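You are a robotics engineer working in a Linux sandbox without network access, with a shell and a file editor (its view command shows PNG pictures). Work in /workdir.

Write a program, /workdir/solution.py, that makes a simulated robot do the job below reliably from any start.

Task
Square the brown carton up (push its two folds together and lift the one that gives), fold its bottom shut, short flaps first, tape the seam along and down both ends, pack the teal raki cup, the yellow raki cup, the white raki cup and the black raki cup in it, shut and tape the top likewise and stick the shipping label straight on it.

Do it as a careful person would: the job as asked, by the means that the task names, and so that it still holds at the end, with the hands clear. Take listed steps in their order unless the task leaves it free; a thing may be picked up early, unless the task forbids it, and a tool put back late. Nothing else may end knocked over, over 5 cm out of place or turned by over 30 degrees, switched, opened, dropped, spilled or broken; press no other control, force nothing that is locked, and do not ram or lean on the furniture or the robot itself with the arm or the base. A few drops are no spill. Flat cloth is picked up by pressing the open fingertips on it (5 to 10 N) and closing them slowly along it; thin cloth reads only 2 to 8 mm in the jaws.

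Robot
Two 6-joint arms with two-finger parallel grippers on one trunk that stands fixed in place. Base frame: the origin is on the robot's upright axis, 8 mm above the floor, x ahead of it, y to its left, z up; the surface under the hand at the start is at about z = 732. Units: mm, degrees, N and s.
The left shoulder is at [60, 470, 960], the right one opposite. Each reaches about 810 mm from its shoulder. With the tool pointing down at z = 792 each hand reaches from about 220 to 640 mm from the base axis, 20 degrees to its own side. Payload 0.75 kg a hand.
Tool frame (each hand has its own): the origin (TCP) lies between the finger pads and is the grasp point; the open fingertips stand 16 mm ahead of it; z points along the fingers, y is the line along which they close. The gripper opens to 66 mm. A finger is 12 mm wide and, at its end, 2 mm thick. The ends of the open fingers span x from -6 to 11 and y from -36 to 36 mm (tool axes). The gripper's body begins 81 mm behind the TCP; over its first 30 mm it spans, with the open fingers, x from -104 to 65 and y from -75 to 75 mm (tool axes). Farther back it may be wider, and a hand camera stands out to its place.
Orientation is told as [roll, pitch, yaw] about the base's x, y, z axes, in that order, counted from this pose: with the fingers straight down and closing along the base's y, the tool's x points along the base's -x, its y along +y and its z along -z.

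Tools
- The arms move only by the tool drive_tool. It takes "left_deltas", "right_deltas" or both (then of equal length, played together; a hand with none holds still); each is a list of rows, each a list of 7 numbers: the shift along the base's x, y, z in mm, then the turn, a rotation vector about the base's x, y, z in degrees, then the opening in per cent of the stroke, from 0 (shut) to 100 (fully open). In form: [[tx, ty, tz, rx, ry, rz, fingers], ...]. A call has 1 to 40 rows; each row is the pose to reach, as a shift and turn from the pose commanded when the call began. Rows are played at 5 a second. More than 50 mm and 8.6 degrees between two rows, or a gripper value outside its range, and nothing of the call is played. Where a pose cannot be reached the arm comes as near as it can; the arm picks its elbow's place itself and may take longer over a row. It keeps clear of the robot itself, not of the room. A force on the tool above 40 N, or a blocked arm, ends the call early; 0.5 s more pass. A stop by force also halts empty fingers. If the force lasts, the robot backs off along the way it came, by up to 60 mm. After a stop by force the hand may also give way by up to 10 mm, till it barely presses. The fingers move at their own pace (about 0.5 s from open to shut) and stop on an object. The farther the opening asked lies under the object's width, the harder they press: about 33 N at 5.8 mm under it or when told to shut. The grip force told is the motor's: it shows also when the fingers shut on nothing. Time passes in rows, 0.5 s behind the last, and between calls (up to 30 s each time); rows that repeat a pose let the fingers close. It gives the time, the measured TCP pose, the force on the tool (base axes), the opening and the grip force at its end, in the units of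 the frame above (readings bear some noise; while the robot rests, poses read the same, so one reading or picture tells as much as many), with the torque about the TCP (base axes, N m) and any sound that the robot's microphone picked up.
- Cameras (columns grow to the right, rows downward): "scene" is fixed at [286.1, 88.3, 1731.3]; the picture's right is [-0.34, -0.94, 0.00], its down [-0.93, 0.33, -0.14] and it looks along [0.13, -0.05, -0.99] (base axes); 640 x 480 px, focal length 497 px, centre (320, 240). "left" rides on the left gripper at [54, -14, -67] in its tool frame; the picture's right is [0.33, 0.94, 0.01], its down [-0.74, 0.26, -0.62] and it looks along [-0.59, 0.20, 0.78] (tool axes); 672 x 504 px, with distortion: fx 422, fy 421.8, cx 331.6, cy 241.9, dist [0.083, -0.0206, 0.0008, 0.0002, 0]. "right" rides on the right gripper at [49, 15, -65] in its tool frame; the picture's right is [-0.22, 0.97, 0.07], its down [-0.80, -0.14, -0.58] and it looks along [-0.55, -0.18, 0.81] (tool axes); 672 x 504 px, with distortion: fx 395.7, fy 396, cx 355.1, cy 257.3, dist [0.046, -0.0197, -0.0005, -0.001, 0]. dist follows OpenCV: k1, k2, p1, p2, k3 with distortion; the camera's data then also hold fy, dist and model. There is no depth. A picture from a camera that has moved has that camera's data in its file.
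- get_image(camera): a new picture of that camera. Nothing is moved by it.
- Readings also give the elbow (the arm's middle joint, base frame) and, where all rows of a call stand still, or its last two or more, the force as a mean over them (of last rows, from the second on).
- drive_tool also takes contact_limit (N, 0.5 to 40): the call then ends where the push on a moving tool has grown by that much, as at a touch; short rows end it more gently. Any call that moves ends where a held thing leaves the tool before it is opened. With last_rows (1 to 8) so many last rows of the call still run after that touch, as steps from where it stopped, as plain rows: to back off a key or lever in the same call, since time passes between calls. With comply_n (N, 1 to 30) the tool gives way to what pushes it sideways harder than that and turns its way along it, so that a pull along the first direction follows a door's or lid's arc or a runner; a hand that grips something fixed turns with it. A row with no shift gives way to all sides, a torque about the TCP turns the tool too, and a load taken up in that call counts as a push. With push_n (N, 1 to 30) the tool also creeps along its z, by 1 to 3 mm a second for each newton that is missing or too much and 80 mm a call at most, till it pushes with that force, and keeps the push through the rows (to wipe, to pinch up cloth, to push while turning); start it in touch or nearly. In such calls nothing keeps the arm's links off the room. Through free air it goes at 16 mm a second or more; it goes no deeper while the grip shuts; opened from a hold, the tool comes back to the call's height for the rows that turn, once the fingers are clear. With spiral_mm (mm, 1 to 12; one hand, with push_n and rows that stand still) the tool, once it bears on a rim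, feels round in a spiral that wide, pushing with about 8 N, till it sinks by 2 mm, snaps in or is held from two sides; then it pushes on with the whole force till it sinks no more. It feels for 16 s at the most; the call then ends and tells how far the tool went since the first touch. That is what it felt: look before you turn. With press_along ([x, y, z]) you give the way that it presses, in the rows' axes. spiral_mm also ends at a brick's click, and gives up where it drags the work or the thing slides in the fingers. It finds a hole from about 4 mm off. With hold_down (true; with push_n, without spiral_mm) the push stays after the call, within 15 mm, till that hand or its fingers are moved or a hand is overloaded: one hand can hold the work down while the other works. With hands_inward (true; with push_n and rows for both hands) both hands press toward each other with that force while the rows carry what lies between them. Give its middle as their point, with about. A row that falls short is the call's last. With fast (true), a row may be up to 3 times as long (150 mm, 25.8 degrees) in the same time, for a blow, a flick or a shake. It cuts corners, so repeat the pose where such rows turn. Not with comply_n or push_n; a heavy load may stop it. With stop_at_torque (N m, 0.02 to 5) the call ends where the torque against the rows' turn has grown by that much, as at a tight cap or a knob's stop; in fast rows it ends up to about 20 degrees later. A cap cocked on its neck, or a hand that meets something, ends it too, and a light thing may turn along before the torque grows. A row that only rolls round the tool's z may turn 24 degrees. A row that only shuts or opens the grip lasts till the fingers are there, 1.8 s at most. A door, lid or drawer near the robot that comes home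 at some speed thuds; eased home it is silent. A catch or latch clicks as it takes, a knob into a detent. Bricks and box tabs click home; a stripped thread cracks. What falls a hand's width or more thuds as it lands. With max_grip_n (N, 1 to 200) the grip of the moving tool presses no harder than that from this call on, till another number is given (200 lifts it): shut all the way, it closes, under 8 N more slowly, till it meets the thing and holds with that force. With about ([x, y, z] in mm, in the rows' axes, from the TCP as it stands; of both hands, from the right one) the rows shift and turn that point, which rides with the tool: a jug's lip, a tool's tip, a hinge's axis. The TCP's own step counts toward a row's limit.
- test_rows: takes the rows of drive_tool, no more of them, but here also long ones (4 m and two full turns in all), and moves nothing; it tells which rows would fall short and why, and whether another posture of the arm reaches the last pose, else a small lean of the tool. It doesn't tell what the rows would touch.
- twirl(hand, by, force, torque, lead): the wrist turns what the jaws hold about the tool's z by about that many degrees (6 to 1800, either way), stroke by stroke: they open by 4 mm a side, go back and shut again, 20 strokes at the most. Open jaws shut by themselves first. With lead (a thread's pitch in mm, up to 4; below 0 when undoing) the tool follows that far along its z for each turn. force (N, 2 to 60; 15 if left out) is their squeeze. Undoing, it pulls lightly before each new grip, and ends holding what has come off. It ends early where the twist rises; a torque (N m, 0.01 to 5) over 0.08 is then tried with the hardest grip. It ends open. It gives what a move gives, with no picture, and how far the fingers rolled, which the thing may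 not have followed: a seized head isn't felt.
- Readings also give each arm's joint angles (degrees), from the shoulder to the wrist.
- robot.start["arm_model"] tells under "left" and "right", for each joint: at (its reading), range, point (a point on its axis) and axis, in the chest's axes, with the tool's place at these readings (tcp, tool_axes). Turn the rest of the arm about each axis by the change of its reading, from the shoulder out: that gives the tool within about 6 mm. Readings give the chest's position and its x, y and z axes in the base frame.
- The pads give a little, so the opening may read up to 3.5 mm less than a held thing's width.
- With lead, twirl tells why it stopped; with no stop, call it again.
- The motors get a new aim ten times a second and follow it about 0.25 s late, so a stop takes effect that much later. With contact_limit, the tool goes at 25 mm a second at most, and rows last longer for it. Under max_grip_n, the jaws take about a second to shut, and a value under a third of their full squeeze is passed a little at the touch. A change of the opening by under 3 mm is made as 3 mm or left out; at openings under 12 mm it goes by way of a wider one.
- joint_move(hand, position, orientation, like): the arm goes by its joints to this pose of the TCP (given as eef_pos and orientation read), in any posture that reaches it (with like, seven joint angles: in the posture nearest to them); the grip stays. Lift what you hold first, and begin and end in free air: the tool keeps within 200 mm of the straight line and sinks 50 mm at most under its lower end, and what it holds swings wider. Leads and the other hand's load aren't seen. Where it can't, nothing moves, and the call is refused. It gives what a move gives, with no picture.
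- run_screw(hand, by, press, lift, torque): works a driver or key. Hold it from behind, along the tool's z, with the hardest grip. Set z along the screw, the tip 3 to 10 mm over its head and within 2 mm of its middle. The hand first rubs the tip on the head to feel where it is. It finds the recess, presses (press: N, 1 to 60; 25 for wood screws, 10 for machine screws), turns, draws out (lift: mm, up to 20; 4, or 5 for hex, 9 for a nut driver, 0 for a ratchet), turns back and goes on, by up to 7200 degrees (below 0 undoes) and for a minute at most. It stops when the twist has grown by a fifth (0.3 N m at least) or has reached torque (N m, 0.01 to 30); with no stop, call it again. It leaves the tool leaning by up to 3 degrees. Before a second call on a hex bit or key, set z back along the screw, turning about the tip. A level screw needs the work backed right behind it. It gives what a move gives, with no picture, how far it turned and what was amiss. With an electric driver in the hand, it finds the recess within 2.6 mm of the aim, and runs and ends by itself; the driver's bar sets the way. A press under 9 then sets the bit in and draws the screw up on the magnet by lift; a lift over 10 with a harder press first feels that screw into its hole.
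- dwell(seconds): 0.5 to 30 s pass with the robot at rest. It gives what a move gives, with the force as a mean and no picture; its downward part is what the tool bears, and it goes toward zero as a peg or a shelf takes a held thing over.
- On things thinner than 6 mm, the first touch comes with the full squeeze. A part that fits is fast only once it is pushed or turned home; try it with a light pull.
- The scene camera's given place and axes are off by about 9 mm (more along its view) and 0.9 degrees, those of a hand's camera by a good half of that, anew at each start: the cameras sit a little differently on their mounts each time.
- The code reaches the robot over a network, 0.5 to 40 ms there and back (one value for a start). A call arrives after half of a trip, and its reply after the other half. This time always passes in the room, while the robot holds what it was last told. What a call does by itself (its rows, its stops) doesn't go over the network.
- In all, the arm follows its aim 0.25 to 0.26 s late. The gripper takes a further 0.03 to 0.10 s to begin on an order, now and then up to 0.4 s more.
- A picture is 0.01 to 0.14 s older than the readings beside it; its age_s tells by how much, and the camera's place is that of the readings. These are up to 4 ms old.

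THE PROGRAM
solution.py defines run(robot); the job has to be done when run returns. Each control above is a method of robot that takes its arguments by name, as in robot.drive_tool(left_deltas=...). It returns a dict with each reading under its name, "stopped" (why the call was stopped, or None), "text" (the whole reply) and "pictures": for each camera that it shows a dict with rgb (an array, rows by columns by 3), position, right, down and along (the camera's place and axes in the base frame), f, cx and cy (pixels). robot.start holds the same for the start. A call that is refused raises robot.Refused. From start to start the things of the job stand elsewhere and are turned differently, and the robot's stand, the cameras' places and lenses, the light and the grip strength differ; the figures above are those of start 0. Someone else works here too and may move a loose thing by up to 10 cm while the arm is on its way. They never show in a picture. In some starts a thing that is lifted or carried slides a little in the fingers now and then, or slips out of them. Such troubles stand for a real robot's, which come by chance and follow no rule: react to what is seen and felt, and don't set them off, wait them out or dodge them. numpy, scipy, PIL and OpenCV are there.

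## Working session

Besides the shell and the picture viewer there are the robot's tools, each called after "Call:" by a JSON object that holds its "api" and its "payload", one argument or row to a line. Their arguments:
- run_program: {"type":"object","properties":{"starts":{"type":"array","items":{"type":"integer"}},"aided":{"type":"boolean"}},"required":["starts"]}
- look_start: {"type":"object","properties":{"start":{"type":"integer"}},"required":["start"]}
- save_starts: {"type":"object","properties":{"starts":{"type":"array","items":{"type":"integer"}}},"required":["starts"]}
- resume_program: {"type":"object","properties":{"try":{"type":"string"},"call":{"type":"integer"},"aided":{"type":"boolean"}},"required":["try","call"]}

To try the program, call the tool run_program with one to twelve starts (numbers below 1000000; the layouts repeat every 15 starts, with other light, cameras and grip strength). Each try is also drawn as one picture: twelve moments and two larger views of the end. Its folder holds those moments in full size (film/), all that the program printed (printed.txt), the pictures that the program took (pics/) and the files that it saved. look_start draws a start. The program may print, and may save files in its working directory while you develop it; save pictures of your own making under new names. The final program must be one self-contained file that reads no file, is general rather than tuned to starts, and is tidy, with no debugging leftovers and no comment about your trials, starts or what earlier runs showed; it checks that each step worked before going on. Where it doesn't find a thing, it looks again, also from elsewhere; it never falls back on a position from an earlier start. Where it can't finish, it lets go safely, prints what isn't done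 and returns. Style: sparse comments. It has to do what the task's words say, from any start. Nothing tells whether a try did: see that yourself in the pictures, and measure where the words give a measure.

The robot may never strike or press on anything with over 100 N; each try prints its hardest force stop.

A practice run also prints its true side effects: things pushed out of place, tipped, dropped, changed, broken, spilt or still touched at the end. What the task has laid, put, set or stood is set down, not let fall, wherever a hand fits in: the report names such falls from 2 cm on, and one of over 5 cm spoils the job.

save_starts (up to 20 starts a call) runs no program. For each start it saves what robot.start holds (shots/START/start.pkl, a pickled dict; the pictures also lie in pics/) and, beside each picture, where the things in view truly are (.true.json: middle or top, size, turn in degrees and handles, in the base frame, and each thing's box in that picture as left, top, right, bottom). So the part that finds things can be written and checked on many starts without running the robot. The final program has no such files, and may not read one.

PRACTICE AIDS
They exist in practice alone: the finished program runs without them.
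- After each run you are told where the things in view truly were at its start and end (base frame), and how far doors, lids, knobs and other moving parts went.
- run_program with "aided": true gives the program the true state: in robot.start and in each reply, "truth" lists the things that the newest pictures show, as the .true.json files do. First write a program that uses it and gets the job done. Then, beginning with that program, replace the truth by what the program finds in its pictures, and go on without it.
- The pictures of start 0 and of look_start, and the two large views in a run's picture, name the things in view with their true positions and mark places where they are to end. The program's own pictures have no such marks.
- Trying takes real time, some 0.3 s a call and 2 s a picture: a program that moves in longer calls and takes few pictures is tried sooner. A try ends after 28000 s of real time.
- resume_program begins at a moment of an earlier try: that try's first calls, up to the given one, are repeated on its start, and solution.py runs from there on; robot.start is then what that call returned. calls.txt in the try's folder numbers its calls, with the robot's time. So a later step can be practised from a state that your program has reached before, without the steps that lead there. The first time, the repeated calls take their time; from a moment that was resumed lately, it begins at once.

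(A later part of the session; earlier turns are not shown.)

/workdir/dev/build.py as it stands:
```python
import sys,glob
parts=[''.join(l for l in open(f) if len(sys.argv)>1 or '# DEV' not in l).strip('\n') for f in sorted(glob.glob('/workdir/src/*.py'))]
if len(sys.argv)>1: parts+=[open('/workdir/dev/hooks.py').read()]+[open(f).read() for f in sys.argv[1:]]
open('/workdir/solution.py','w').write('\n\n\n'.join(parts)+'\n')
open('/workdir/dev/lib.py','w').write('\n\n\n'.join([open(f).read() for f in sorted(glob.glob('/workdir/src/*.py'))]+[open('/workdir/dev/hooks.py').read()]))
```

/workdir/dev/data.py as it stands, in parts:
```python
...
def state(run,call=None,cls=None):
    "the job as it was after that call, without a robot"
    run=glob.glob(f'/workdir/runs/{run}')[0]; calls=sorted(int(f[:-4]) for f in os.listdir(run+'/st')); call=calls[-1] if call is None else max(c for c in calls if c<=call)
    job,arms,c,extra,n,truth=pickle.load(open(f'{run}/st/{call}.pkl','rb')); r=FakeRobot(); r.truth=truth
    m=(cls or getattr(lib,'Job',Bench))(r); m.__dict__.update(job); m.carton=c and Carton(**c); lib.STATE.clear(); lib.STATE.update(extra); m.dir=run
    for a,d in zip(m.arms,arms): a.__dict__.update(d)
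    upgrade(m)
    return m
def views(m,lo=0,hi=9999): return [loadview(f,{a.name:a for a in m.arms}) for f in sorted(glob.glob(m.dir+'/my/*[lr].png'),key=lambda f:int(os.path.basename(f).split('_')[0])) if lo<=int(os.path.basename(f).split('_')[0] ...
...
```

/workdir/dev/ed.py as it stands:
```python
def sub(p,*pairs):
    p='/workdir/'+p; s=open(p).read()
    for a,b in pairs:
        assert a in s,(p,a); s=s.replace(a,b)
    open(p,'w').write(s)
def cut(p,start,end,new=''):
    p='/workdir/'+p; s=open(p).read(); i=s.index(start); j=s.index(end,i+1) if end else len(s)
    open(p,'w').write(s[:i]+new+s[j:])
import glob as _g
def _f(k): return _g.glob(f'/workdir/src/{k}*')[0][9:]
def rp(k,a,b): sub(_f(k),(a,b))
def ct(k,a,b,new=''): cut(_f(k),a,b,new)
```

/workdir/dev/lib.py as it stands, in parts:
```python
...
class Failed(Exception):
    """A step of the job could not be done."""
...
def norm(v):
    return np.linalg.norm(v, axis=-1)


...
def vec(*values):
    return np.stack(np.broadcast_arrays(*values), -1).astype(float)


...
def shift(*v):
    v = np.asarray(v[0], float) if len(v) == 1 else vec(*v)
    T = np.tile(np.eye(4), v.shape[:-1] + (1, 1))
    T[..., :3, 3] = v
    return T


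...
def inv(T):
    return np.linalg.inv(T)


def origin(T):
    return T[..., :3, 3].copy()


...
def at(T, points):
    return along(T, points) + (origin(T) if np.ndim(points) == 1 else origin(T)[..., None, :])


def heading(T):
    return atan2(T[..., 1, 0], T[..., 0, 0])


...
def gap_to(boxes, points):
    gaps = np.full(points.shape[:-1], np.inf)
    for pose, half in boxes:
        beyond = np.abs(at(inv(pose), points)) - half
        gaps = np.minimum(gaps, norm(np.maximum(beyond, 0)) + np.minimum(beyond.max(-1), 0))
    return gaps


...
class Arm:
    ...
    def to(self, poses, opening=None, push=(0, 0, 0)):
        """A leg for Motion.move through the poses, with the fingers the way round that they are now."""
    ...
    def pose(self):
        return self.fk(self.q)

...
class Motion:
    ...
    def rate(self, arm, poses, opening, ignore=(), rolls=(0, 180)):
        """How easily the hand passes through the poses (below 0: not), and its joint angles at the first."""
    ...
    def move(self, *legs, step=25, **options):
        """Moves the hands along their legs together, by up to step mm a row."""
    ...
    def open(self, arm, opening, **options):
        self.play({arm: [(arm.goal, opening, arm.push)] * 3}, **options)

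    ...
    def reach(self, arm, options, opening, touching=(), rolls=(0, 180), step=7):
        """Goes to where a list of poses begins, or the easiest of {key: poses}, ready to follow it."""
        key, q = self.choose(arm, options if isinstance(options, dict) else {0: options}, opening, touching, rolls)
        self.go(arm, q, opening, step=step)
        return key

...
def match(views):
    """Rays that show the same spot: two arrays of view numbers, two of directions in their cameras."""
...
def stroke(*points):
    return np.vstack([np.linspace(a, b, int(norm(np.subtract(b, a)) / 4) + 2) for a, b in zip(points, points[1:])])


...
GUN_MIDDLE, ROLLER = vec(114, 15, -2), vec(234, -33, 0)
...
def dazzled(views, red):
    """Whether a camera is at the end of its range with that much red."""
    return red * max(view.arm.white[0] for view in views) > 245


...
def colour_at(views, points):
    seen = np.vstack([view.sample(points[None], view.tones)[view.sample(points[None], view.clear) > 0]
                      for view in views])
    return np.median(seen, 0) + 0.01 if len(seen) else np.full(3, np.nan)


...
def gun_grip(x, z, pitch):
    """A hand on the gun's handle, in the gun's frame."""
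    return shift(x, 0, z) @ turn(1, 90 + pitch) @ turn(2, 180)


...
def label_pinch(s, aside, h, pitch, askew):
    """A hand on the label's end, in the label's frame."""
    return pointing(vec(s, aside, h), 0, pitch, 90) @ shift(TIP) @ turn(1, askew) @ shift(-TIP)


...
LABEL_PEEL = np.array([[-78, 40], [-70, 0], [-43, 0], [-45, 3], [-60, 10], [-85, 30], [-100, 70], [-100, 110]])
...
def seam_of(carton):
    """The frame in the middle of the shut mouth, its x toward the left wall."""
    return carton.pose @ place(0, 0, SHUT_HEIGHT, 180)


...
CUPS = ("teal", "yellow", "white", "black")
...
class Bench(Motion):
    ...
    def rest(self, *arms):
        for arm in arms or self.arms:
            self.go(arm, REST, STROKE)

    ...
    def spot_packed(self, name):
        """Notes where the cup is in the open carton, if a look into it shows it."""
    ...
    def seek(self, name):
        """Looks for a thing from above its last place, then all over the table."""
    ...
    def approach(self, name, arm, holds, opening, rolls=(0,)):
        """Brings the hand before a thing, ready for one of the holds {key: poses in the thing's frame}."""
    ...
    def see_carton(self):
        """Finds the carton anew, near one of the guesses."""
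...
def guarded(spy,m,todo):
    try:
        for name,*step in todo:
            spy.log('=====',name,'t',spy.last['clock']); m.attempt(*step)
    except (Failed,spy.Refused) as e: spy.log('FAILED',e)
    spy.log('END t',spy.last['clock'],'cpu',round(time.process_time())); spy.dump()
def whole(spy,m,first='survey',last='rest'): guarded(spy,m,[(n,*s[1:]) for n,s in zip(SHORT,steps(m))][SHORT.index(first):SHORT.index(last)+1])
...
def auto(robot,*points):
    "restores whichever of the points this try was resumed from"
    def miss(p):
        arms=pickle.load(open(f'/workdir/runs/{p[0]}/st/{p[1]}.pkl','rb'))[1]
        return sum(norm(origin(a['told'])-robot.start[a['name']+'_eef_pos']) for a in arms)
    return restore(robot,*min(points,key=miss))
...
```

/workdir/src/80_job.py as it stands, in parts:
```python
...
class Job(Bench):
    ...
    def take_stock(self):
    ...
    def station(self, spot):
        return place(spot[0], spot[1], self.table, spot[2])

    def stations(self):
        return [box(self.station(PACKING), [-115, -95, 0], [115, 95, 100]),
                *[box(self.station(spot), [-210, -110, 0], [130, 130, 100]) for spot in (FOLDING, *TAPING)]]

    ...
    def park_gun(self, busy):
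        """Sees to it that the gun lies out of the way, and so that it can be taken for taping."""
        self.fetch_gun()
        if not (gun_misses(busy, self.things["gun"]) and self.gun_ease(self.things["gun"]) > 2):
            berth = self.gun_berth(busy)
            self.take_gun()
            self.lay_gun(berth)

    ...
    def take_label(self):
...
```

View /workdir/runs/129_start145/film.png

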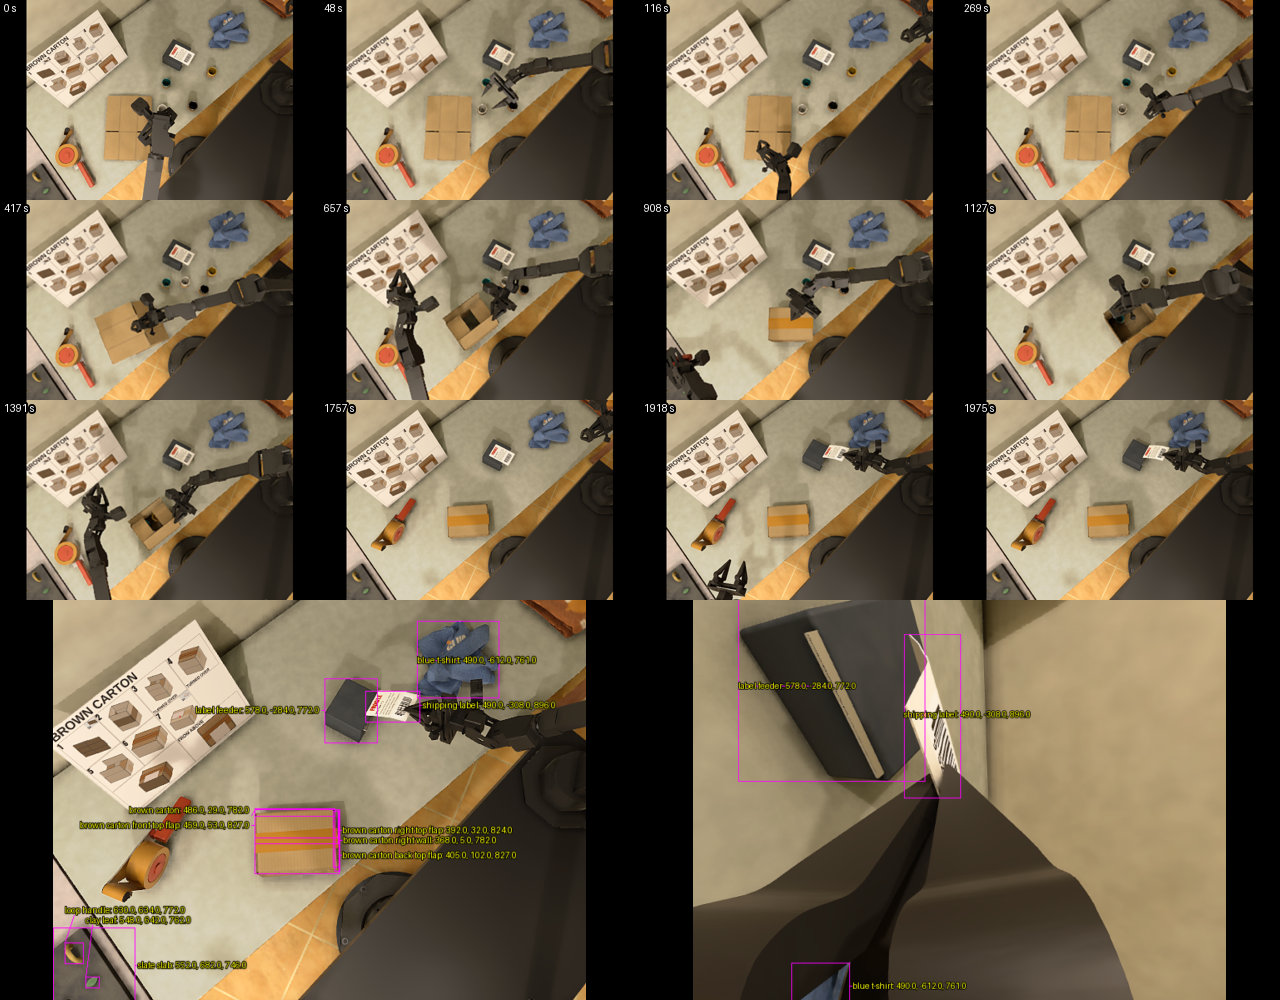

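```bash
cd /workdir && sed -n 696,700p runs/129_start145/calls.txt | cut -c1-200; grep "spot gun" runs/129_start145/out.txt | head -3; ./p <<'E'
m=state('129_start145',697); print(m.left.white,m.right.white,origin(m.things['gun']),heading(m.things['gun']),origin(m.gun_home),heading(m.gun_home))
print([ (origin(p).round(),h) for p,h in m.room['leaflet']])
print('hand',origin(m.left.pose).round(), m.left.goal.round())
m=state('129_start145',699); print('hand',origin(m.left.pose).round(), m.left.q.round(), at(m.left.pose@inv(gun_grip(45,0,40)),GUN_MIDDLE).round())
m=state('129_start145',825); V=views(m,789,824); print(len(V)); p=m.things['gun']; print(colour_at(V,at(p,stroke((-50,0,0),(50,0,0))))*100)
E
grep -h "left hand): the held thing left" runs/1[0-2]*/out.txt | grep RETRY | sed 's/stopped in//; s/the held.*one//' | cut -c1-150 | sort | uniq | head -30; grep -l "left hand): the held thing left" runs/1[0-2]*/out.txt | tr '\n' ' '
```

```text
696 1638.2 s drive_tool
697 1641.3 s drive_tool
698 1645.6 s drive_tool
699 1645.6 s get_image
700 1651.3 s drive_tool
#113 spot gun 27 [456 467 764][  0   0 -11] 0.45 [-1.4  2.   0.8  0.1]
#330 spot gun 1 [454 469 764][  0   0 -11] 0.2 [-3.8  4.   0.8 -0.1]
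#640 spot gun 1 [466 468 764][  0   0 -12] 0.19 [-2.9  3.3  0.8  0.3]
[192. 176. 141.] [197. 176. 133.] [465.3 467.5 763.8] -11.571303610458283 [456.  467.2 763.8] -10.861586383701395
[(array([929., 172., 803.]), array([200., 300., 100.]))]
hand [ 580.  252. 1069.] [  7.  20.  77.  58.  57. -39.]
hand [594. 380. 985.] [  5.  18.  86.  16.  44. -50.] [588. 390. 916.]
9
[124.8 107.5  75.3]
#1009 RETRY  row 32 (left hand):  ['return_gun1918', 'lay_gun1905', 'move441', 'play427']
#164 RETRY  row 23 (left hand):  ['set_up1923', 'square1862', 'make_room1605', 'park_gun1735', 'take_gun1747', 'move439', 'play425']
#176 RETRY  row 13 (left hand):  ['set_up1932', 'square1871', 'make_room1610', 'park_gun1740', 'take_gun1752', 'move441', 'play427']
#348 RETRY  row 8 (left hand):  ['tape2114', 'present_gun2087', 'reach503', 'go490', 'play427']
#406 RETRY  row 9 (left hand):  ['tape2254', 'present_gun2224', 'take_gun1893', 'move441', 'play427']
#455 RETRY  row 13 (left hand):  ['tape2114', 'present_gun2085', 'take_gun1752', 'move441', 'play427']
#543 RETRY  row 10 (left hand):  ['pack1785', 'close_in1487', '<lambda>1785', 'cup_way1741', 'reach503', 'go490', 'play427']
#604 RETRY  row 16 (left hand):  ['tape2114', 'present_gun2085', 'take_gun1752', 'move441', 'play427']
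#609 RETRY  row 24 (left hand):  ['pack1780', 'right_cup1697', 'cup_way1741', 'reach503', 'go490', 'play427']
#614 RETRY  row 8 (left hand):  ['tape2093', 'present_gun2064', 'take_gun1744', 'move439', 'play425']
#638 RETRY  row 12 (left hand):  ['tape2093', 'present_gun2064', 'take_gun1744', 'move439', 'play425']
#698 RETRY  row 16 (left hand):  ['tape2261', 'lay_gun1907', 'reach503', 'go490', 'play427']
#738 RETRY  row 4 (left hand):  ['tape2093', 'present_gun2066', 'reach501', 'go488', 'play425']
#758 RETRY  row 9 (left hand):  ['tape2104', 'present_gun2075', 'take_gun1746', 'move439', 'play425']
#911 RETRY  row 18 (left hand):  ['return_gun1921', 'take_gun1897', 'move441', 'play427']
#936 RETRY  row 13 (left hand):  ['tape2254', 'present_gun2224', 'take_gun1893', 'move441', 'play427']
runs/106_start92/out.txt runs/106_start93/out.txt runs/106_start94/out.txt runs/113_start94/out.txt runs/116_start109/out.txt runs/118_start110/out.txt runs/118_start118/out.txt runs/118_start119/out.txt runs/127_start110/out.txt runs/127_start118/out.txt runs/127_start119/out.txt runs/129_start145/out.txt runs/129_start152/out.txt 
```

```bash
cd /workdir && python - <<'E'
import re,glob,collections,numpy as np
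R=collections.defaultdict(list)
for f in glob.glob('runs/1[012]*/out.txt'):
    for l in open(f):
        m=re.match(r'#\d+ spot (gun|label) (\d+) \[(.*?)\]\[(.*?)\] ([\d.]+) \[(.*?)\]',l)
        if m:
            off=np.array(m[6].split(),float); n=int(m[2]); up=abs(float(m[4].split()[0]))>90
            R[m[1],min(n,9),up,bool(np.hypot(*off[:2])<20)].append(float(m[5]))
for k in sorted(R): print(k,len(R[k]),np.percentile(R[k],[0,3,10,50,100]).round(2))
E
grep -n "def gap_to" -A10 src/10_geometry.py; sed -n 20,26p src/60_holds.py; grep -n "def auto" -A28 dev/hooks.py | cut -c1-200; grep -n "def whole" -A10 dev/hooks.py | cut -c1-260;  grep -n "def guarded" -A14 dev/hooks.py | cut -c1-200
```

```text
('gun', 1, False, False) 6 [0. 0. 0. 0. 0.]
('gun', 1, False, True) 249 [0.   0.18 0.21 0.27 0.36]
('gun', 2, False, False) 7 [0.   0.   0.   0.16 0.16]
('gun', 2, False, True) 106 [0.   0.28 0.36 0.43 0.51]
('gun', 2, True, False) 12 [0.44 0.44 0.45 0.48 0.58]
('gun', 9, False, False) 6 [0.   0.03 0.08 0.2  0.2 ]
('gun', 9, False, True) 64 [0.34 0.35 0.37 0.44 0.51]
('gun', 9, True, False) 1 [0.27 0.27 0.27 0.27 0.27]
('label', 1, False, True) 59 [0.18 0.19 0.22 0.34 0.45]
('label', 2, False, True) 4 [0.55 0.55 0.55 0.56 0.62]
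('label', 9, False, True) 63 [0.41 0.44 0.45 0.59 0.73]
135:def gap_to(boxes, points):
136-    gaps = np.full(points.shape[:-1], np.inf)
137-    for pose, half in boxes:
138-        beyond = np.abs(at(inv(pose), points)) - half
139-        gaps = np.minimum(gaps, norm(np.maximum(beyond, 0)) + np.minimum(beyond.max(-1), 0))
140-    return gaps
141-
142-
143-def hidden(boxes, points, eye):
144-    """Which of the points the boxes hide from the eye."""
145-    out = np.zeros(points.shape[:-1], bool)


# The way of the fingertips that hold the label: along it from its middle, above it, their pitch.
LABEL_PEEL = np.array([[-78, 40], [-70, 0], [-43, 0], [-45, 3], [-60, 10], [-85, 30], [-100, 70], [-100, 110]])
LABEL_LAY = np.array([[-39, 80, 10], [-37, 45, 5], [-37, 35, 5], [-38, 28, 8], [-39, 20, 13], [-40, 12, 20], [-41, 8, 27],
                      [-70, 9, 27], [-100, 60, 27]])

124:def auto(robot,*points):
125-    "restores whichever of the points this try was resumed from"
126-    def miss(p):
127-        arms=pickle.load(open(f'/workdir/runs/{p[0]}/st/{p[1]}.pkl','rb'))[1]
128-        return sum(norm(origin(a['told'])-robot.start[a['name']+'_eef_pos']) for a in arms)
129-    return restore(robot,*min(points,key=miss))
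130-def true_grip(m,T=None):
131-    g=(T or m.robot.truth)['red tape gun']; P=inv(m.left.pose)@STATE['g']; h=at(P,g['handles'][0]); c=at(P,g['centre'])
132-    T=shift(h); T[:3,:3]=Rotation.align_vectors([c-h,np.cross(c-h,-Y)],[[92.7,17.6,0],Z],weights=[np.inf,1])[0].as_matrix(); return inv(T)
133-def gfmt(G): return f"x{G[0,3]:.0f} y{G[1,3]:.0f} z{G[2,3]:.0f} p{atan2(-G[2,2],G[0,2]):.1f}"
134-def rollerlog(m,tag,seen):
135-    spy,L=m.robot,m.left; c=true_carton(spy.fresh,STATE.get('top',False))
136-    if c is None or 'red tape gun' not in spy.fresh: return spy.log(tag,'F',L.force.round(),'w',L.width)
137-    c.pose=STATE['g']@c.pose; G=inv(seam_of(c))@L.pose@inv(true_grip(m))
138-    spy.log(tag,seen.round(),'true',at(G,ROLLER).round(),f'lean{-atan2(G[0,0],-G[2,0]):.0f}','F',L.force.round(),np.r_[origin(c.pose)[:2],heading(c.pose),c.shear,c.folds[::2].min()].round())
139-def lablog(m,tag,spot=None):
140-    if not m.robot.truth: return
141-    m.picture(m.right); t=m.robot.fresh.get('shipping label'); G=STATE['g']
142-    m.robot.log(tag,t and (at(inv(m.right.pose)@G,t['centre']).round(),spot is not None and at(inv(spot)@G,t['centre']).round(),round(wrap(t['yaw']+90-heading(m.things['label'] if spot is None els
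143-def cuplog(m,name,T=np.eye(4)):
144-    t=m.robot.truth.get(name+' raki cup'); return t and f"true {at(inv(T)@STATE['g'],t['centre']).round()} {t['tilt']} {t['yaw']}"
145-def gunlog(m,arm,tag):
146-    m.robot.pic('scene',tag); g=m.robot.fresh.get('red tape gun'); P=inv(arm.pose)@STATE['g'] if g else 0
147-    m.robot.log(tag,g and (at(P,g['handles'][0]).round(),at(P,g['centre']).round(),g['tilt']),arm.width,arm.force.round())
119:def whole(spy,m,first='survey',last='rest'): guarded(spy,m,[(n,*s[1:]) for n,s in zip(SHORT,steps(m))][SHORT.index(first):SHORT.index(last)+1])
120-def upgrade(m):
121-    for a in m.arms:
122-        if a.load is None: a.load=(0,np.zeros(3))
123-    m.guesses=[Carton(**g) for g in m.guesses] or [m.carton]
124-def auto(robot,*points):
125-    "restores whichever of the points this try was resumed from"
126-    def miss(p):
127-        arms=pickle.load(open(f'/workdir/runs/{p[0]}/st/{p[1]}.pkl','rb'))[1]
128-        return sum(norm(origin(a['told'])-robot.start[a['name']+'_eef_pos']) for a in arms)
129-    return restore(robot,*min(points,key=miss))
113:def guarded(spy,m,todo):
114-    try:
115-        for name,*step in todo:
116-            spy.log('=====',name,'t',spy.last['clock']); m.attempt(*step)
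117-    except (Failed,spy.Refused) as e: spy.log('FAILED',e)
118-    spy.log('END t',spy.last['clock'],'cpu',round(time.process_time())); spy.dump()
119-def whole(spy,m,first='survey',last='rest'): guarded(spy,m,[(n,*s[1:]) for n,s in zip(SHORT,steps(m))][SHORT.index(first):SHORT.index(last)+1])
120-def upgrade(m):
121-    for a in m.arms:
122-        if a.load is None: a.load=(0,np.zeros(3))
123-    m.guesses=[Carton(**g) for g in m.guesses] or [m.carton]
124-def auto(robot,*points):
125-    "restores whichever of the points this try was resumed from"
126-    def miss(p):
127-        arms=pickle.load(open(f'/workdir/runs/{p[0]}/st/{p[1]}.pkl','rb'))[1]
```

```bash
cd /workdir && python - <<'E'
import sys; sys.path.insert(0,'dev')
from ed import *
rp('70','least = 0.3 if name in CUPS and len(views) > 1 else 0.2','least = 0.3 if len(views) > (1 if name in CUPS else 2) else 0.2')
rp('50','dazzled(views, r) and r > 1.4 * b','dazzled(views, min(r, 1)) and r > 1.4 * b')
ct('80','    def take_stock(self):','    def station(self','''    def take_stock(self):
        self.see_carton()
        if "gun" in self.lost:
            self.lost.remove("gun")
            # A step that needs the gun looks for it again.
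            with suppress(Failed):
                self.seek("gun")
                self.lost += [cup for cup in CUPS if cup in self.room and gap_to(self.room["gun"], origin(self.things[cup])) < 60]
        while self.lost:
            name = self.lost[-1]
            over_carton = self.carton.sealed and norm((self.things[name] - self.carton.pose)[:2, 3]) < 180
            if not (over_carton and self.spot_packed(name)):
                self.seek(name)
            self.lost.pop()

''')
rp('80','cramped = gap_to(self.room["gun"], at(','cramped = gap_to(self.room.get("gun", []), at(')
rp('80','''        here = self.things["gun"]
        if here[2, 2] > 0 and''','''        if "gun" not in self.room:
            self.seek("gun")
        here = self.things["gun"]
        if here[2, 2] > 0 and''')
ct('80','    def take_label(self):','        way = self.things["label"] @ hold','''    def take_label(self):
        arm, holds = self.right, label_holds(LABEL_PEEL)
        self.rest(self.left)
        hold = holds[self.approach("label", arm, holds, 24, (0, 180))]
''')
rp('80','''    def stick_label(self):
        def plan(carton):
            spots = {aside: seam_of(carton) @ shift(0, aside, 0) for aside in (-26, 26)}
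            spot = spots[self.reach(right, {k: spot @ straight for k, spot in spots.items()}, 0, ("carton", "arm"), step=4)]
''','''    def return_label(self):
        """Lays a label that is still in the hand back on its feeder."""
        arm = self.right
        if arm.held == "label":
            ways = {key: self.things["label"] @ hold for key, hold in label_holds(LABEL_BACK).items()}
            way = ways[self.reach(arm, ways, 0, ("label",), step=4)]
            self.move(arm.to(way[1]), step=4)
            self.open(arm, 24)
            arm.hold(None)
            self.move(arm.to(way[2:]), step=5)
            self.rest(arm)

    def stick_label(self):
        def plan(carton):
            spots = seam_of(carton) @ LABEL_SPOTS
            spot = spots[self.reach(right, dict(enumerate(spots[:, None] @ straight)), 0, ("carton", "arm"), step=4)]
''')
rp('80','''        if not right.held:
            self.take_label()
''','''        if not right.held:
            if all(self.rate(right, spot @ straight, 0, ("carton", "arm"))[0] <= -2 for spot in seam_of(self.carton) @ LABEL_SPOTS):
                self.park_gun(self.stations())
            self.take_label()
''')
rp('80','''def sliding(carton''','''def label_holds(way):
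    """A hand's poses along that way at the feeder, for each pitch and slant of its fingers."""
    s, h = way.T
    return {(pitch, askew): label_pinch(s, 0, h, pitch, askew) for askew in (0, 15, 25) for pitch in (20, 27, 34)}


def sliding(carton''')
rp('60','''LABEL_LAY = np''','''LABEL_BACK = np.array([[-35, 70], [-43, 3], [-70, 0], [-78, 40]])
LABEL_LAY = np''')
rp('60','''# The way of the fingertips that hold the label''','''LABEL_SPOTS = shift(0, vec(-26, 26), 0)
# The way of the fingertips that hold the label''')
rp('90','''        print(f"Stopped''','''        with suppress(Failed, robot.Refused):
            job.return_label()
        print(f"Stopped''')
E
grep -n '"gun"\]' src/80_job.py | grep room | cut -c1-140
cat > exp/x.py <<'E'
def run(robot):
    spy,m=auto(robot,('129_start145',719))
    m.lost=['gun']
    guarded(spy,m,[('stock',m.take_stock),('take',m.take_label),('back',m.return_label),('seek',m.seek,'label')]); whole(spy,m,'tape2','smooth')
E
ls runs/129_start145/st | sort -n | awk -F. '$1>695 && $1<730' | tr '\n' ' '; sed -n 717,721p runs/129_start145/calls.txt; python dev/build.py exp/x.py; cd dev && (timeout 500 python sim.py 'range(0,3)' 2>&1 | tail -5 | cut -c1-200)
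```

```text
84:                self.lost += [cup for cup in CUPS if cup in self.room and gap_to(self.room["gun"], origin(self.things[cup])) < 60]
343:        del self.room["gun"]
397:        del self.room["gun"]
422:        if gun_misses(self.room["carton"], self.gun_home) and distance(self.things["gun"], self.gun_home) > 30:
696.pkl 697.pkl 698.pkl 699.pkl 700.pkl 701.pkl 702.pkl 703.pkl 704.pkl 705.pkl 706.pkl 707.pkl 708.pkl 709.pkl 710.pkl 711.pkl 712.pkl 713.pkl 714.pkl 715.pkl 716.pkl 717.pkl 718.pkl 719.pkl 720.pkl 721.pkl 722.pkl 723.pkl 724.pkl 725.pkl 726.pkl 727.pkl 728.pkl 729.pkl 717 1679.9 s dwell
718 1681.0 s dwell
719 1681.0 s get_image
720 1685.0 s drive_tool
721 1686.0 s dwell
layout 0 0 426 calls 34 s
layout 1 1 389 calls 33 s
layout 2 2 435 calls 32 s
```

```bash
cd /workdir && python - <<'E'
import sys; sys.path.insert(0,'dev')
from ed import *
rp('80','''    def take_stock(self):
        self.see_carton()
''','''    def take_stock(self):
        self.see_carton()
        if any(arm.held not in (None, "label") for arm in self.arms):
            raise Failed("a hand finds no place for what it holds")
''')
E
python dev/build.py exp/x.py
```

```text
(no output)
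```

Call:
{"api": "resume_program", "payload": {
  "try": "129_start145",
  "call": 719,
  "aided": true
}}

```text
start 145: the program ran to its end; ended at 1985 s after 159 calls; force stops 0; side effects: none; picture: runs/130_start145/film.png
truly, at the start (base frame, mm): brown carton middle [445.0, 216.0, 736.0], turned -46.0 degrees; teal raki cup middle [511.0, -132.0, 759.0], turned 174.0 degrees; brown carton inside top [416.0, 189.0, 808.0], turned -46.0 degrees; yellow raki cup middle [383.0, -344.0, 759.0], turned 33.0 degrees; white raki cup middle [429.0, -16.0, 759.0], turned -61.0 degrees; black raki cup middle [330.0, -137.0, 759.0], turned 114.0 degrees; shipping label middle [552.0, -290.0, 810.0], turned -76.0 degrees; brown carton left bottom flap middle [372.0, 181.0, 743.0], turned to 0.0 degrees (shut 90.0, open 0.0); brown carton front bottom flap middle [386.0, 160.0, 736.0], turned to -0.0 degrees (shut 90.0, open 0.0); blue t-shirt middle [490.0, -612.0, 761.0], its own corners (two of the hem, then the upper outer ends) [[433.0, -629.0, 740.0], [463.0, -585.0, 736.0], [496.0, -646.0, 736.0], [503.0, -466.0, 742.0]], the middle of its top edge [533.0, -578.0, 736.0], 20% lying open; brown carton back bottom flap middle [483.0, 59.0, 745.0], turned to 0.0 degrees (shut 90.0, open 0.0); brown carton left wall middle [428.0, 234.0, 743.0], turned to 2.0 degrees (shut 90.0, open 0.0); brown carton back wall middle [542.0, 115.0, 745.0], turned to 178.0 degrees (shut 90.0, open 0.0); folded orange t-shirt middle [392.0, -999.0, 766.0], turned -94.0 degrees; folded orange t-shirt middle [401.0, -995.0, 745.0], turned -97.0 degrees; brown carton left top flap middle [484.0, 288.0, 743.0], turned to 0.0 degrees (shut 90.0, open 0.0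)
truly, at the end (base frame, mm): brown carton middle [491.0, 21.0, 782.0], turned -133.0 degrees; shipping label middle [460.0, 52.0, 829.0], turned -42.0 degrees; brown carton right top flap middle [397.0, 25.0, 824.0], turned to 90.0 degrees (shut 90.0, open 0.0); brown carton left top flap middle [480.0, 115.0, 824.0], turned to 90.0 degrees (shut 90.0, open 0.0); brown carton right wall middle [373.0, -1.0, 782.0], turned to 90.0 degrees (shut 90.0, open 0.0); brown carton front top flap middle [465.0, 45.0, 827.0], turned to 90.3 degrees (shut 90.0, open 0.0); brown carton back top flap middle [412.0, 95.0, 827.0], turned to 90.2 degrees (shut 90.0, open 0.0); label feeder middle [578.0, -284.0, 772.0], turned -76.0 degrees; brown carton left wall middle [505.0, 141.0, 782.0], turned to 90.0 degrees (shut 90.0, open 0.0); red tape gun middle [671.0, 334.0, 784.0], turned 113.0 degrees; brown carton back wall middle [386.0, 119.0, 782.0], turned to 90.0 degrees (shut 90.0, open 0.0); clay rosette middle [466.0, 651.0, 762.0], turned -96.0 degrees; clay leaf middle [548.0, 642.0, 762.0], turned -96.0 degrees; loop handle middle [630.0, 634.0, 772.0], turned -6.0 degrees; slate slab middle [552.0, 682.0, 746.0], turned -96.0 degrees
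truly, parts that move: brown carton left bottom flap turns from 90 (shut) to 0 (open) degrees: 0 at the start, 0 to 105.7 on the way, 89.7 at the end; brown carton front bottom flap turns from 90 (shut) to 0 (open) degrees: -0 at the start, -0 to 90.3 on the way, 90 at the end; brown carton back bottom flap turns from 90 (shut) to 0 (open) degrees: 0 at the start, -10.7 to 90.4 on the way, 90 at the end; brown carton left wall turns from 90 (shut) to 0 (open) degrees: 2 at the start, 2 to 135 on the way, 90 at the end; brown carton back wall turns from 90 (shut) to 0 (open) degrees: 178 at the start, 45 to 178 on the way, 90 at the end; brown carton left top flap turns from 90 (shut) to 0 (open) degrees: 0 at the start, 0 to 104.8 on the way, 90 at the end; brown carton front top flap turns from 90 (shut) to 0 (open) degrees: -0 at the start, -9.7 to 90.4 on the way, 90.3 at the end; brown carton back top flap turns from 90 (shut) to 0 (open) degrees: 0 at the start, -2.9 to 90.3 on the way, 90.2 at the end
```

```bash
cd /workdir; grep -v " dab " runs/130_start145/out.txt | cut -c1-150 | head -40; cat dev/tgun.py | cut -c1-220; cat dev/tmove.py | cut -c1-220 | head -40
```

```text
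#719 ===== stock t 1681.0
#735 carton [425  79 782][   0    0 -131] 90 [90. 90. 90. 90.] 0.96 off[-0.1 -0.9  0.2  0.  -0.   0.9] true 90 [90.3 90.  90.4 90. ]
#742 spot gun 2 [773 290 764][ 0  0 88] 0.0 [ 57.   31.4 -20.2 -25.1]
#781 spot gun 9 [459 585 764][ 0  0 -5] 0.0 [-256.9  326.8  -20.2 -118.5]
#781 ===== take t 1777.1
#785 spot label 1 [ 549 -286  810][ 0  0 15] 0.45 [ 4.1  1.  -0.2  0.6]
#790 peeled (array([  1., -12.,  54.]), False, np.float64(-0.6), 35) 0.2
#790 ===== back t 1807.8
#795 ===== seek t 1826.3
#801 spot label 2 [ 546 -287  810][ 0  0 15] 0.62 [ 1.5  1.  -0.2  0.6]
#801 END t 1835.3 cpu 21
#801 ===== tape2 t 1835.3
#801 red [122, 117, 113, 124, 121, 118, 127, 127, 127, 125, 123, 128, 127, 126, 127, 127, 127]
#801 ===== label t 1835.3
#806 spot label 1 [ 547 -288  810][ 0  0 15] 0.44 [ 1.9  0.3 -0.2  0.6]
#811 peeled (array([  1., -11.,  56.]), False, np.float64(-0.6), 35) 0.2
#816 close in 0.91
#820 over 1.3 -0.8 0.4 fit 0.90 (array([  2., -11.,  57.]), array([-2.,  3., 59.]), np.float64(-1.1), 26) 0.2
#828 ===== smooth t 1897.0
#844 label fit 0.75 0.81
#844 carton [426  76 782][   0    0 -132] 90 [90. 90. 90. 90.] 0.95 off[-0.2 -1.9  0.2  0.  -0.   0.4] true 90 [90.2 90.  90.3 90. ]
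#844 label [  2.6 -26.4   0. ] 0.7
#846 true (array([-95., -54., 286.]), array([  3., -27.,  -1.]), np.float64(0.9), 0) 66.0
#876 label fit 0.76 0.78
#876 carton [431  71 782][   0    0 -133] 90 [90. 90. 90. 90.] 0.95 off[-0.3 -2.1  0.2  0.   0.   0.3] true 90 [90.2 90.  90.3 90. ]
#876 label [  2.8 -26.2   0. ] 1.0
#878 true (array([-94., -61., 281.]), array([  3., -27.,  -1.]), np.float64(0.7), 0) 66.0
#878 END t 1984.6 cpu 26
# dry: gun dropped anywhere near its way, either side up
from sim import *
lib.retried=lambda m,e:0; Dry.choose=Job.choose; bad=0
for s in eval(sys.argv[1]):
    rng=np.random.default_rng(s); m=dry_layout(s%15); m.tight=-99
    j,A,c=pickle.load(open(f'/tmp/snap_{s%15}_shut.pkl','rb')); vars(m).update(j); m.put_carton(Carton(**c))
    for a,d in zip(m.arms,A): vars(a).update(d)
    m.rest(); F=[]; m.robot.log=lambda *a: a[0]=='fetch' and F.append(a[1][0]+a[2])
    while 1:
        x,y,h=rng.uniform([260,-300,-180],[620,600,180]); P=place(x,y,m.table,h)@(GUN_UPSET if s%2 else shift(0,0,29)); S=at(P,GUN_SHAPE[:,:3])
        if (m.spare(S,(),('gun',))-GUN_SHAPE[:,3]).min()>0: break
    m.put('gun',P); t=time.time(); e=''
    try: m.park_gun(m.stations())
    except Failed as x: bad+=1; e=f"FAIL {x} {[f.name for f in traceback.extract_tb(x.__traceback__)][2:6]}"
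    print(s,origin(P)[:2].round(),round(h),*[' '.join(f.split()) for f in F],round(time.time()-t),e,flush=True)
# dry: a thing is moved by 50..100 mm while the arm is on its way. usage: tmove.py what layouts n
from sim import *
import copy
what=sys.argv[1]; N=int(sys.argv[3]); lib.retried=lambda m,e:0
def snapshot(s,last):
    f=f'/tmp/snap_{s}_{last}.pkl'; m=dry_layout(s); m.tight=-99
    if last=='survey': return m
    if not os.path.exists(f):
        whole(m.robot,m,'square',last); pickle.dump(({k:v for k,v in vars(m).items() if k not in('robot','left','right','arms','carton','guesses')},[vars(a) for a in m.arms],vars(m.carton)),open(f,'wb'))
    j,A,c=pickle.load(open(f,'rb')); vars(m).update(j); m.put_carton(Carton(**c))
    for a,d in zip(m.arms,A): vars(a).update(d)
    return m
Dry.choose=Job.choose
tot=bad=0
for s in eval(sys.argv[2]):
    rng=np.random.default_rng(s)
    for k in range(N):
        last={'cup':'turn','cup0':'survey','gun0':'survey','gun':'shut','label':'tape2'}.get(what) or ['survey','square','shut','tape','turn','black','shut2','tape2'][k%8]
        m=snapshot(s,last); name=CUPS[k%4] if what.startswith('cup') else what.strip('0')
        for _ in range(99):
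            a,d=rng.uniform(0,360),rng.uniform(50,100); D=shift(d*cos(a),d*sin(a),0)
            P=np.vstack([at(D@p,grid([-1,0,1],[-1,0,1],[0]).reshape(-1,3)*h) for p,h in m.room[name]]); P[:,2]=np.minimum(P[:,2],m.table+25)
            if gap_to(m.obstacles(('table',name)),P).min()>8 and (name=='label' or (m.spare(P,(),(name,))>0).mean()>.9): break
        else: continue
        if name=='carton': m.put_carton(m.carton.but(pose=D@m.carton.pose))
        else: m.put(name,D@m.things[name])
        where=origin(m.carton.pose if name=='carton' else m.things[name])[:2].round(); tot+=1; gaps={n:round(gap_to(b,P).min()) for n,b in m.room.items() if n not in(name,'table') and gap_to(b,P).min()<70}
        i=SHORT.index(last)+1; step=(m.pack,name) if what=='cup' else steps(m)[i][1:]
        try:
            try: step[0](*step[1:])
            except Failed: m.let_go(); m.take_stock(); step[0](*step[1:])
        except Failed as e:
            bad+=1; print(s,k,last,name,where,gaps,e,[f.name for f in traceback.extract_tb(e.__traceback__)][1:5],flush=True)
print(what,bad,'of',tot)
```

Call:
{"api": "run_program", "payload": {
  "starts": [155,156,157,158,159,160,161,162,163,164,165,166],
  "aided": false
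}}

```text
start 155: the program ran to its end; ended at 2093 s after 897 calls; force stops 0; side effects: none; picture: runs/131_start155/film.png
truly, at the start (base frame, mm): brown carton middle [326.0, 15.0, 740.0], turned 21.0 degrees; teal raki cup middle [298.0, -161.0, 764.0], turned 113.0 degrees; brown carton inside top [340.0, -22.0, 812.0], turned 21.0 degrees; yellow raki cup middle [400.0, -148.0, 764.0], turned -28.0 degrees; white raki cup middle [349.0, -213.0, 764.0], turned 1.0 degrees; black raki cup middle [569.0, -76.0, 764.0], turned 83.0 degrees; shipping label middle [517.0, -218.0, 814.0], turned -75.0 degrees; brown carton left top flap middle [274.0, 78.0, 746.0], turned to 0.0 degrees (shut 90.0, open 0.0); brown carton left wall middle [302.0, 6.0, 746.0], turned to 2.0 degrees (shut 90.0, open 0.0); brown carton front top flap middle [296.0, 91.0, 740.0], turned to -0.0 degrees (shut 90.0, open 0.0); brown carton left bottom flap middle [330.0, -67.0, 746.0], turned to 0.0 degrees (shut 90.0, open 0.0); brown carton front bottom flap middle [355.0, -61.0, 740.0], turned to -0.0 degrees (shut 90.0, open 0.0); brown carton back top flap middle [427.0, 141.0, 749.0], turned to 0.0 degrees (shut 90.0, open 0.0); brown carton back wall middle [456.0, 65.0, 749.0], turned to 178.0 degrees (shut 90.0, open 0.0); label feeder middle [542.0, -211.0, 776.0], turned -75.0 degrees; brown carton back bottom flap middle [485.0, -11.0, 749.0], turned to 0.0 degrees (shut 90.0, open 0.0)
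truly, at the end (base frame, mm): shipping label middle [446.0, 59.0, 833.0], turned -42.0 degrees; clay leaf middle [325.0, 668.0, 767.0], turned -85.0 degrees; clay rosette middle [247.0, 661.0, 767.0], turned -85.0 degrees; loop handle middle [404.0, 675.0, 779.0], turned 5.0 degrees; red tape gun middle [391.0, 369.0, 767.0], turned -33.0 degrees; blue t-shirt middle [499.0, -577.0, 765.0], its own corners (two of the hem, then the upper outer ends) [[446.0, -605.0, 744.0], [467.0, -556.0, 740.0], [511.0, -610.0, 739.0], [485.0, -432.0, 745.0]], the middle of its top edge [535.0, -536.0, 740.0], 20% lying open; slate slab middle [322.0, 706.0, 751.0], turned -85.0 degrees; clay leaf middle [319.0, 743.0, 767.0], turned -85.0 degrees; clay rosette middle [240.0, 736.0, 767.0], turned -85.0 degrees; loop handle middle [397.0, 750.0, 779.0], turned 5.0 degrees
truly, parts that move: brown carton left top flap turns from 90 (shut) to 0 (open) degrees: 0 at the start, 0 to 106.4 on the way, 90 at the end; brown carton left wall turns from 90 (shut) to 0 (open) degrees: 2 at the start, 2 to 135 on the way, 89.6 at the end; brown carton front top flap turns from 90 (shut) to 0 (open) degrees: -0 at the start, -10.4 to 90.4 on the way, 90.3 at the end; brown carton left bottom flap turns from 90 (shut) to 0 (open) degrees: 0 at the start, 0 to 106.4 on the way, 89.7 at the end; brown carton front bottom flap turns from 90 (shut) to 0 (open) degrees: -0 at the start, -0.1 to 90.3 on the way, 90 at the end; brown carton back top flap turns from 90 (shut) to 0 (open) degrees: 0 at the start, -6.4 to 90.3 on the way, 90.2 at the end; brown carton back wall turns from 90 (shut) to 0 (open) degrees: 178 at the start, 45 to 178 on the way, 90.4 at the end; brown carton back bottom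 flap turns from 90 (shut) to 0 (open) degrees: 0 at the start, -10.8 to 90.4 on the way, 90 at the end

start 156: the program ran to its end; ended at 1924 s after 839 calls; force stops 0; side effects: none; picture: runs/131_start156/film.png
truly, at the start (base frame, mm): brown carton middle [390.0, 214.0, 749.0], turned -59.0 degrees; teal raki cup middle [431.0, -74.0, 773.0], turned -154.0 degrees; brown carton inside top [356.0, 194.0, 821.0], turned -59.0 degrees; yellow raki cup middle [589.0, -26.0, 773.0], turned -177.0 degrees; white raki cup middle [358.0, -27.0, 773.0], turned 64.0 degrees; black raki cup middle [519.0, -14.0, 773.0], turned 145.0 degrees; shipping label middle [560.0, -167.0, 823.0], turned -120.0 degrees; brown carton left bottom flap middle [311.0, 195.0, 756.0], turned to 0.0 degrees (shut 90.0, open 0.0); brown carton front bottom flap middle [320.0, 172.0, 749.0], turned to -0.0 degrees (shut 90.0, open 0.0); brown carton left wall middle [377.0, 236.0, 756.0], turned to 2.0 degrees (shut 90.0, open 0.0); brown carton back bottom flap middle [394.0, 53.0, 758.0], turned to 0.0 degrees (shut 90.0, open 0.0); brown carton back wall middle [463.0, 95.0, 758.0], turned to 178.0 degrees (shut 90.0, open 0.0); blue t-shirt middle [509.0, -532.0, 774.0], its own corners (two of the hem, then the upper outer ends) [[454.0, -555.0, 753.0], [479.0, -509.0, 749.0], [518.0, -566.0, 749.0], [507.0, -386.0, 755.0]], the middle of its top edge [548.0, -494.0, 749.0], 20% lying open; brown carton left top flap middle [443.0, 276.0, 756.0], turned to 0.0 degrees (shut 90.0, open 0.0); brown carton front top flap middle [459.0, 257.0, 749.0], turned to -0.0 degrees (shut 90.0, open 0.0); folded orange t-shirt middle [451.0, -927.0, 779.0], turned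 -88.0 degrees
truly, at the end (base frame, mm): brown carton middle [482.0, 31.0, 795.0], turned -131.0 degrees; shipping label middle [449.0, 62.0, 842.0], turned -40.0 degrees; blue t-shirt middle [509.0, -532.0, 774.0], its own corners (two of the hem, then the upper outer ends) [[454.0, -555.0, 753.0], [479.0, -509.0, 749.0], [518.0, -566.0, 749.0], [507.0, -386.0, 755.0]], the middle of its top edge [548.0, -494.0, 749.0], 20% lying open; red tape gun middle [503.0, 513.0, 776.0], turned -4.0 degrees; loop handle middle [516.0, 720.0, 789.0], turned 0.0 degrees; slate slab middle [437.0, 760.0, 760.0], turned -90.0 degrees
truly, parts that move: brown carton left bottom flap turns from 90 (shut) to 0 (open) degrees: 0 at the start, 0 to 105.4 on the way, 89.7 at the end; brown carton front bottom flap turns from 90 (shut) to 0 (open) degrees: -0 at the start, -0 to 90.4 on the way, 90 at the end; brown carton left wall turns from 90 (shut) to 0 (open) degrees: 2 at the start, 2 to 135 on the way, 89.4 at the end; brown carton back bottom flap turns from 90 (shut) to 0 (open) degrees: 0 at the start, -12.1 to 90.4 on the way, 90 at the end; brown carton back wall turns from 90 (shut) to 0 (open) degrees: 178 at the start, 45 to 178 on the way, 90.6 at the end; brown carton left top flap turns from 90 (shut) to 0 (open) degrees: 0 at the start, 0 to 103.5 on the way, 90 at the end; brown carton front top flap turns from 90 (shut) to 0 (open) degrees: -0 at the start, -11.8 to 90.4 on the way, 90.3 at the end; brown carton back top flap turns from 90 (shut) to 0 (open) degrees: 0 at the start, -8.8 to 90.3 on the way, 90.2 at the end

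start 157: the program ran to its end; ended at 1904 s after 830 calls; force stops 0; side effects: none; picture: runs/131_start157/film.png
truly, at the start (base frame, mm): brown carton middle [472.0, 71.0, 751.0], turned -90.0 degrees; teal raki cup middle [374.0, -305.0, 774.0], turned -58.0 degrees; brown carton inside top [432.0, 71.0, 823.0], turned -90.0 degrees; yellow raki cup middle [446.0, -394.0, 774.0], turned 70.0 degrees; white raki cup middle [393.0, -216.0, 774.0], turned 126.0 degrees; black raki cup middle [278.0, -176.0, 774.0], turned 14.0 degrees; shipping label middle [570.0, -307.0, 825.0], turned -116.0 degrees; brown carton left bottom flap middle [394.0, 96.0, 758.0], turned to 0.0 degrees (shut 90.0, open 0.0); brown carton front bottom flap middle [390.0, 70.0, 751.0], turned to 0.0 degrees (shut 90.0, open 0.0); brown carton back bottom flap middle [391.0, -69.0, 760.0], turned to 0.0 degrees (shut 90.0, open 0.0); brown carton left wall middle [472.0, 96.0, 758.0], turned to 2.0 degrees (shut 90.0, open 0.0); brown carton right bottom flap middle [395.0, -95.0, 754.0], turned to -0.0 degrees (shut 90.0, open 0.0); brown carton back wall middle [473.0, -69.0, 760.0], turned to 178.0 degrees (shut 90.0, open 0.0); brown carton right wall middle [473.0, -94.0, 754.0], turned to 2.0 degrees (shut 90.0, open 0.0); brown carton left top flap middle [549.0, 97.0, 758.0], turned to 0.0 degrees (shut 90.0, open 0.0); brown carton front top flap middle [553.0, 71.0, 751.0], turned to 0.0 degrees (shut 90.0, open 0.0)
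truly, at the end (base frame, mm): brown carton middle [482.0, 24.0, 797.0], turned -132.0 degrees; shipping label middle [451.0, 53.0, 845.0], turned -42.0 degrees; slate slab middle [434.0, 576.0, 762.0], turned -92.0 degrees; loop handle middle [507.0, 530.0, 788.0], turned -2.0 degrees; blue t-shirt middle [442.0, -719.0, 776.0], its own corners (two of the hem, then the upper outer ends) [[386.0, -739.0, 755.0], [414.0, -694.0, 751.0], [450.0, -753.0, 751.0], [447.0, -573.0, 757.0]], the middle of its top edge [483.0, -683.0, 751.0], 20% lying open; red tape gun middle [497.0, 272.0, 779.0], turned 8.0 degrees; label feeder middle [594.0, -319.0, 787.0], turned -116.0 degrees
truly, parts that move: brown carton left bottom flap turns from 90 (shut) to 0 (open) degrees: 0 at the start, 0 to 106.7 on the way, 89.7 at the end; brown carton front bottom flap turns from 90 (shut) to 0 (open) degrees: 0 at the start, -0.1 to 90.3 on the way, 90 at the end; brown carton back bottom flap turns from 90 (shut) to 0 (open) degrees: 0 at the start, -12 to 90.4 on the way, 90 at the end; brown carton left wall turns from 90 (shut) to 0 (open) degrees: 2 at the start, 2 to 135 on the way, 89.8 at the end; brown carton right bottom flap turns from 90 (shut) to 0 (open) degrees: -0 at the start, -0 to 109.8 on the way, 89.7 at the end; brown carton back wall turns from 90 (shut) to 0 (open) degrees: 178 at the start, 45 to 178 on the way, 90.2 at the end; brown carton right wall turns from 90 (shut) to 0 (open) degrees: 2 at the start, 2 to 135 on the way, 89.8 at the end; brown carton left top flap turns from 90 (shut) to 0 (open) degrees: 0 at the start, 0 to 106.1 on the way, 89.9 at the end

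start 158: the program ran to its end; ended at 1913 s after 839 calls; force stops 0; side effects: none; picture: runs/131_start158/film.png
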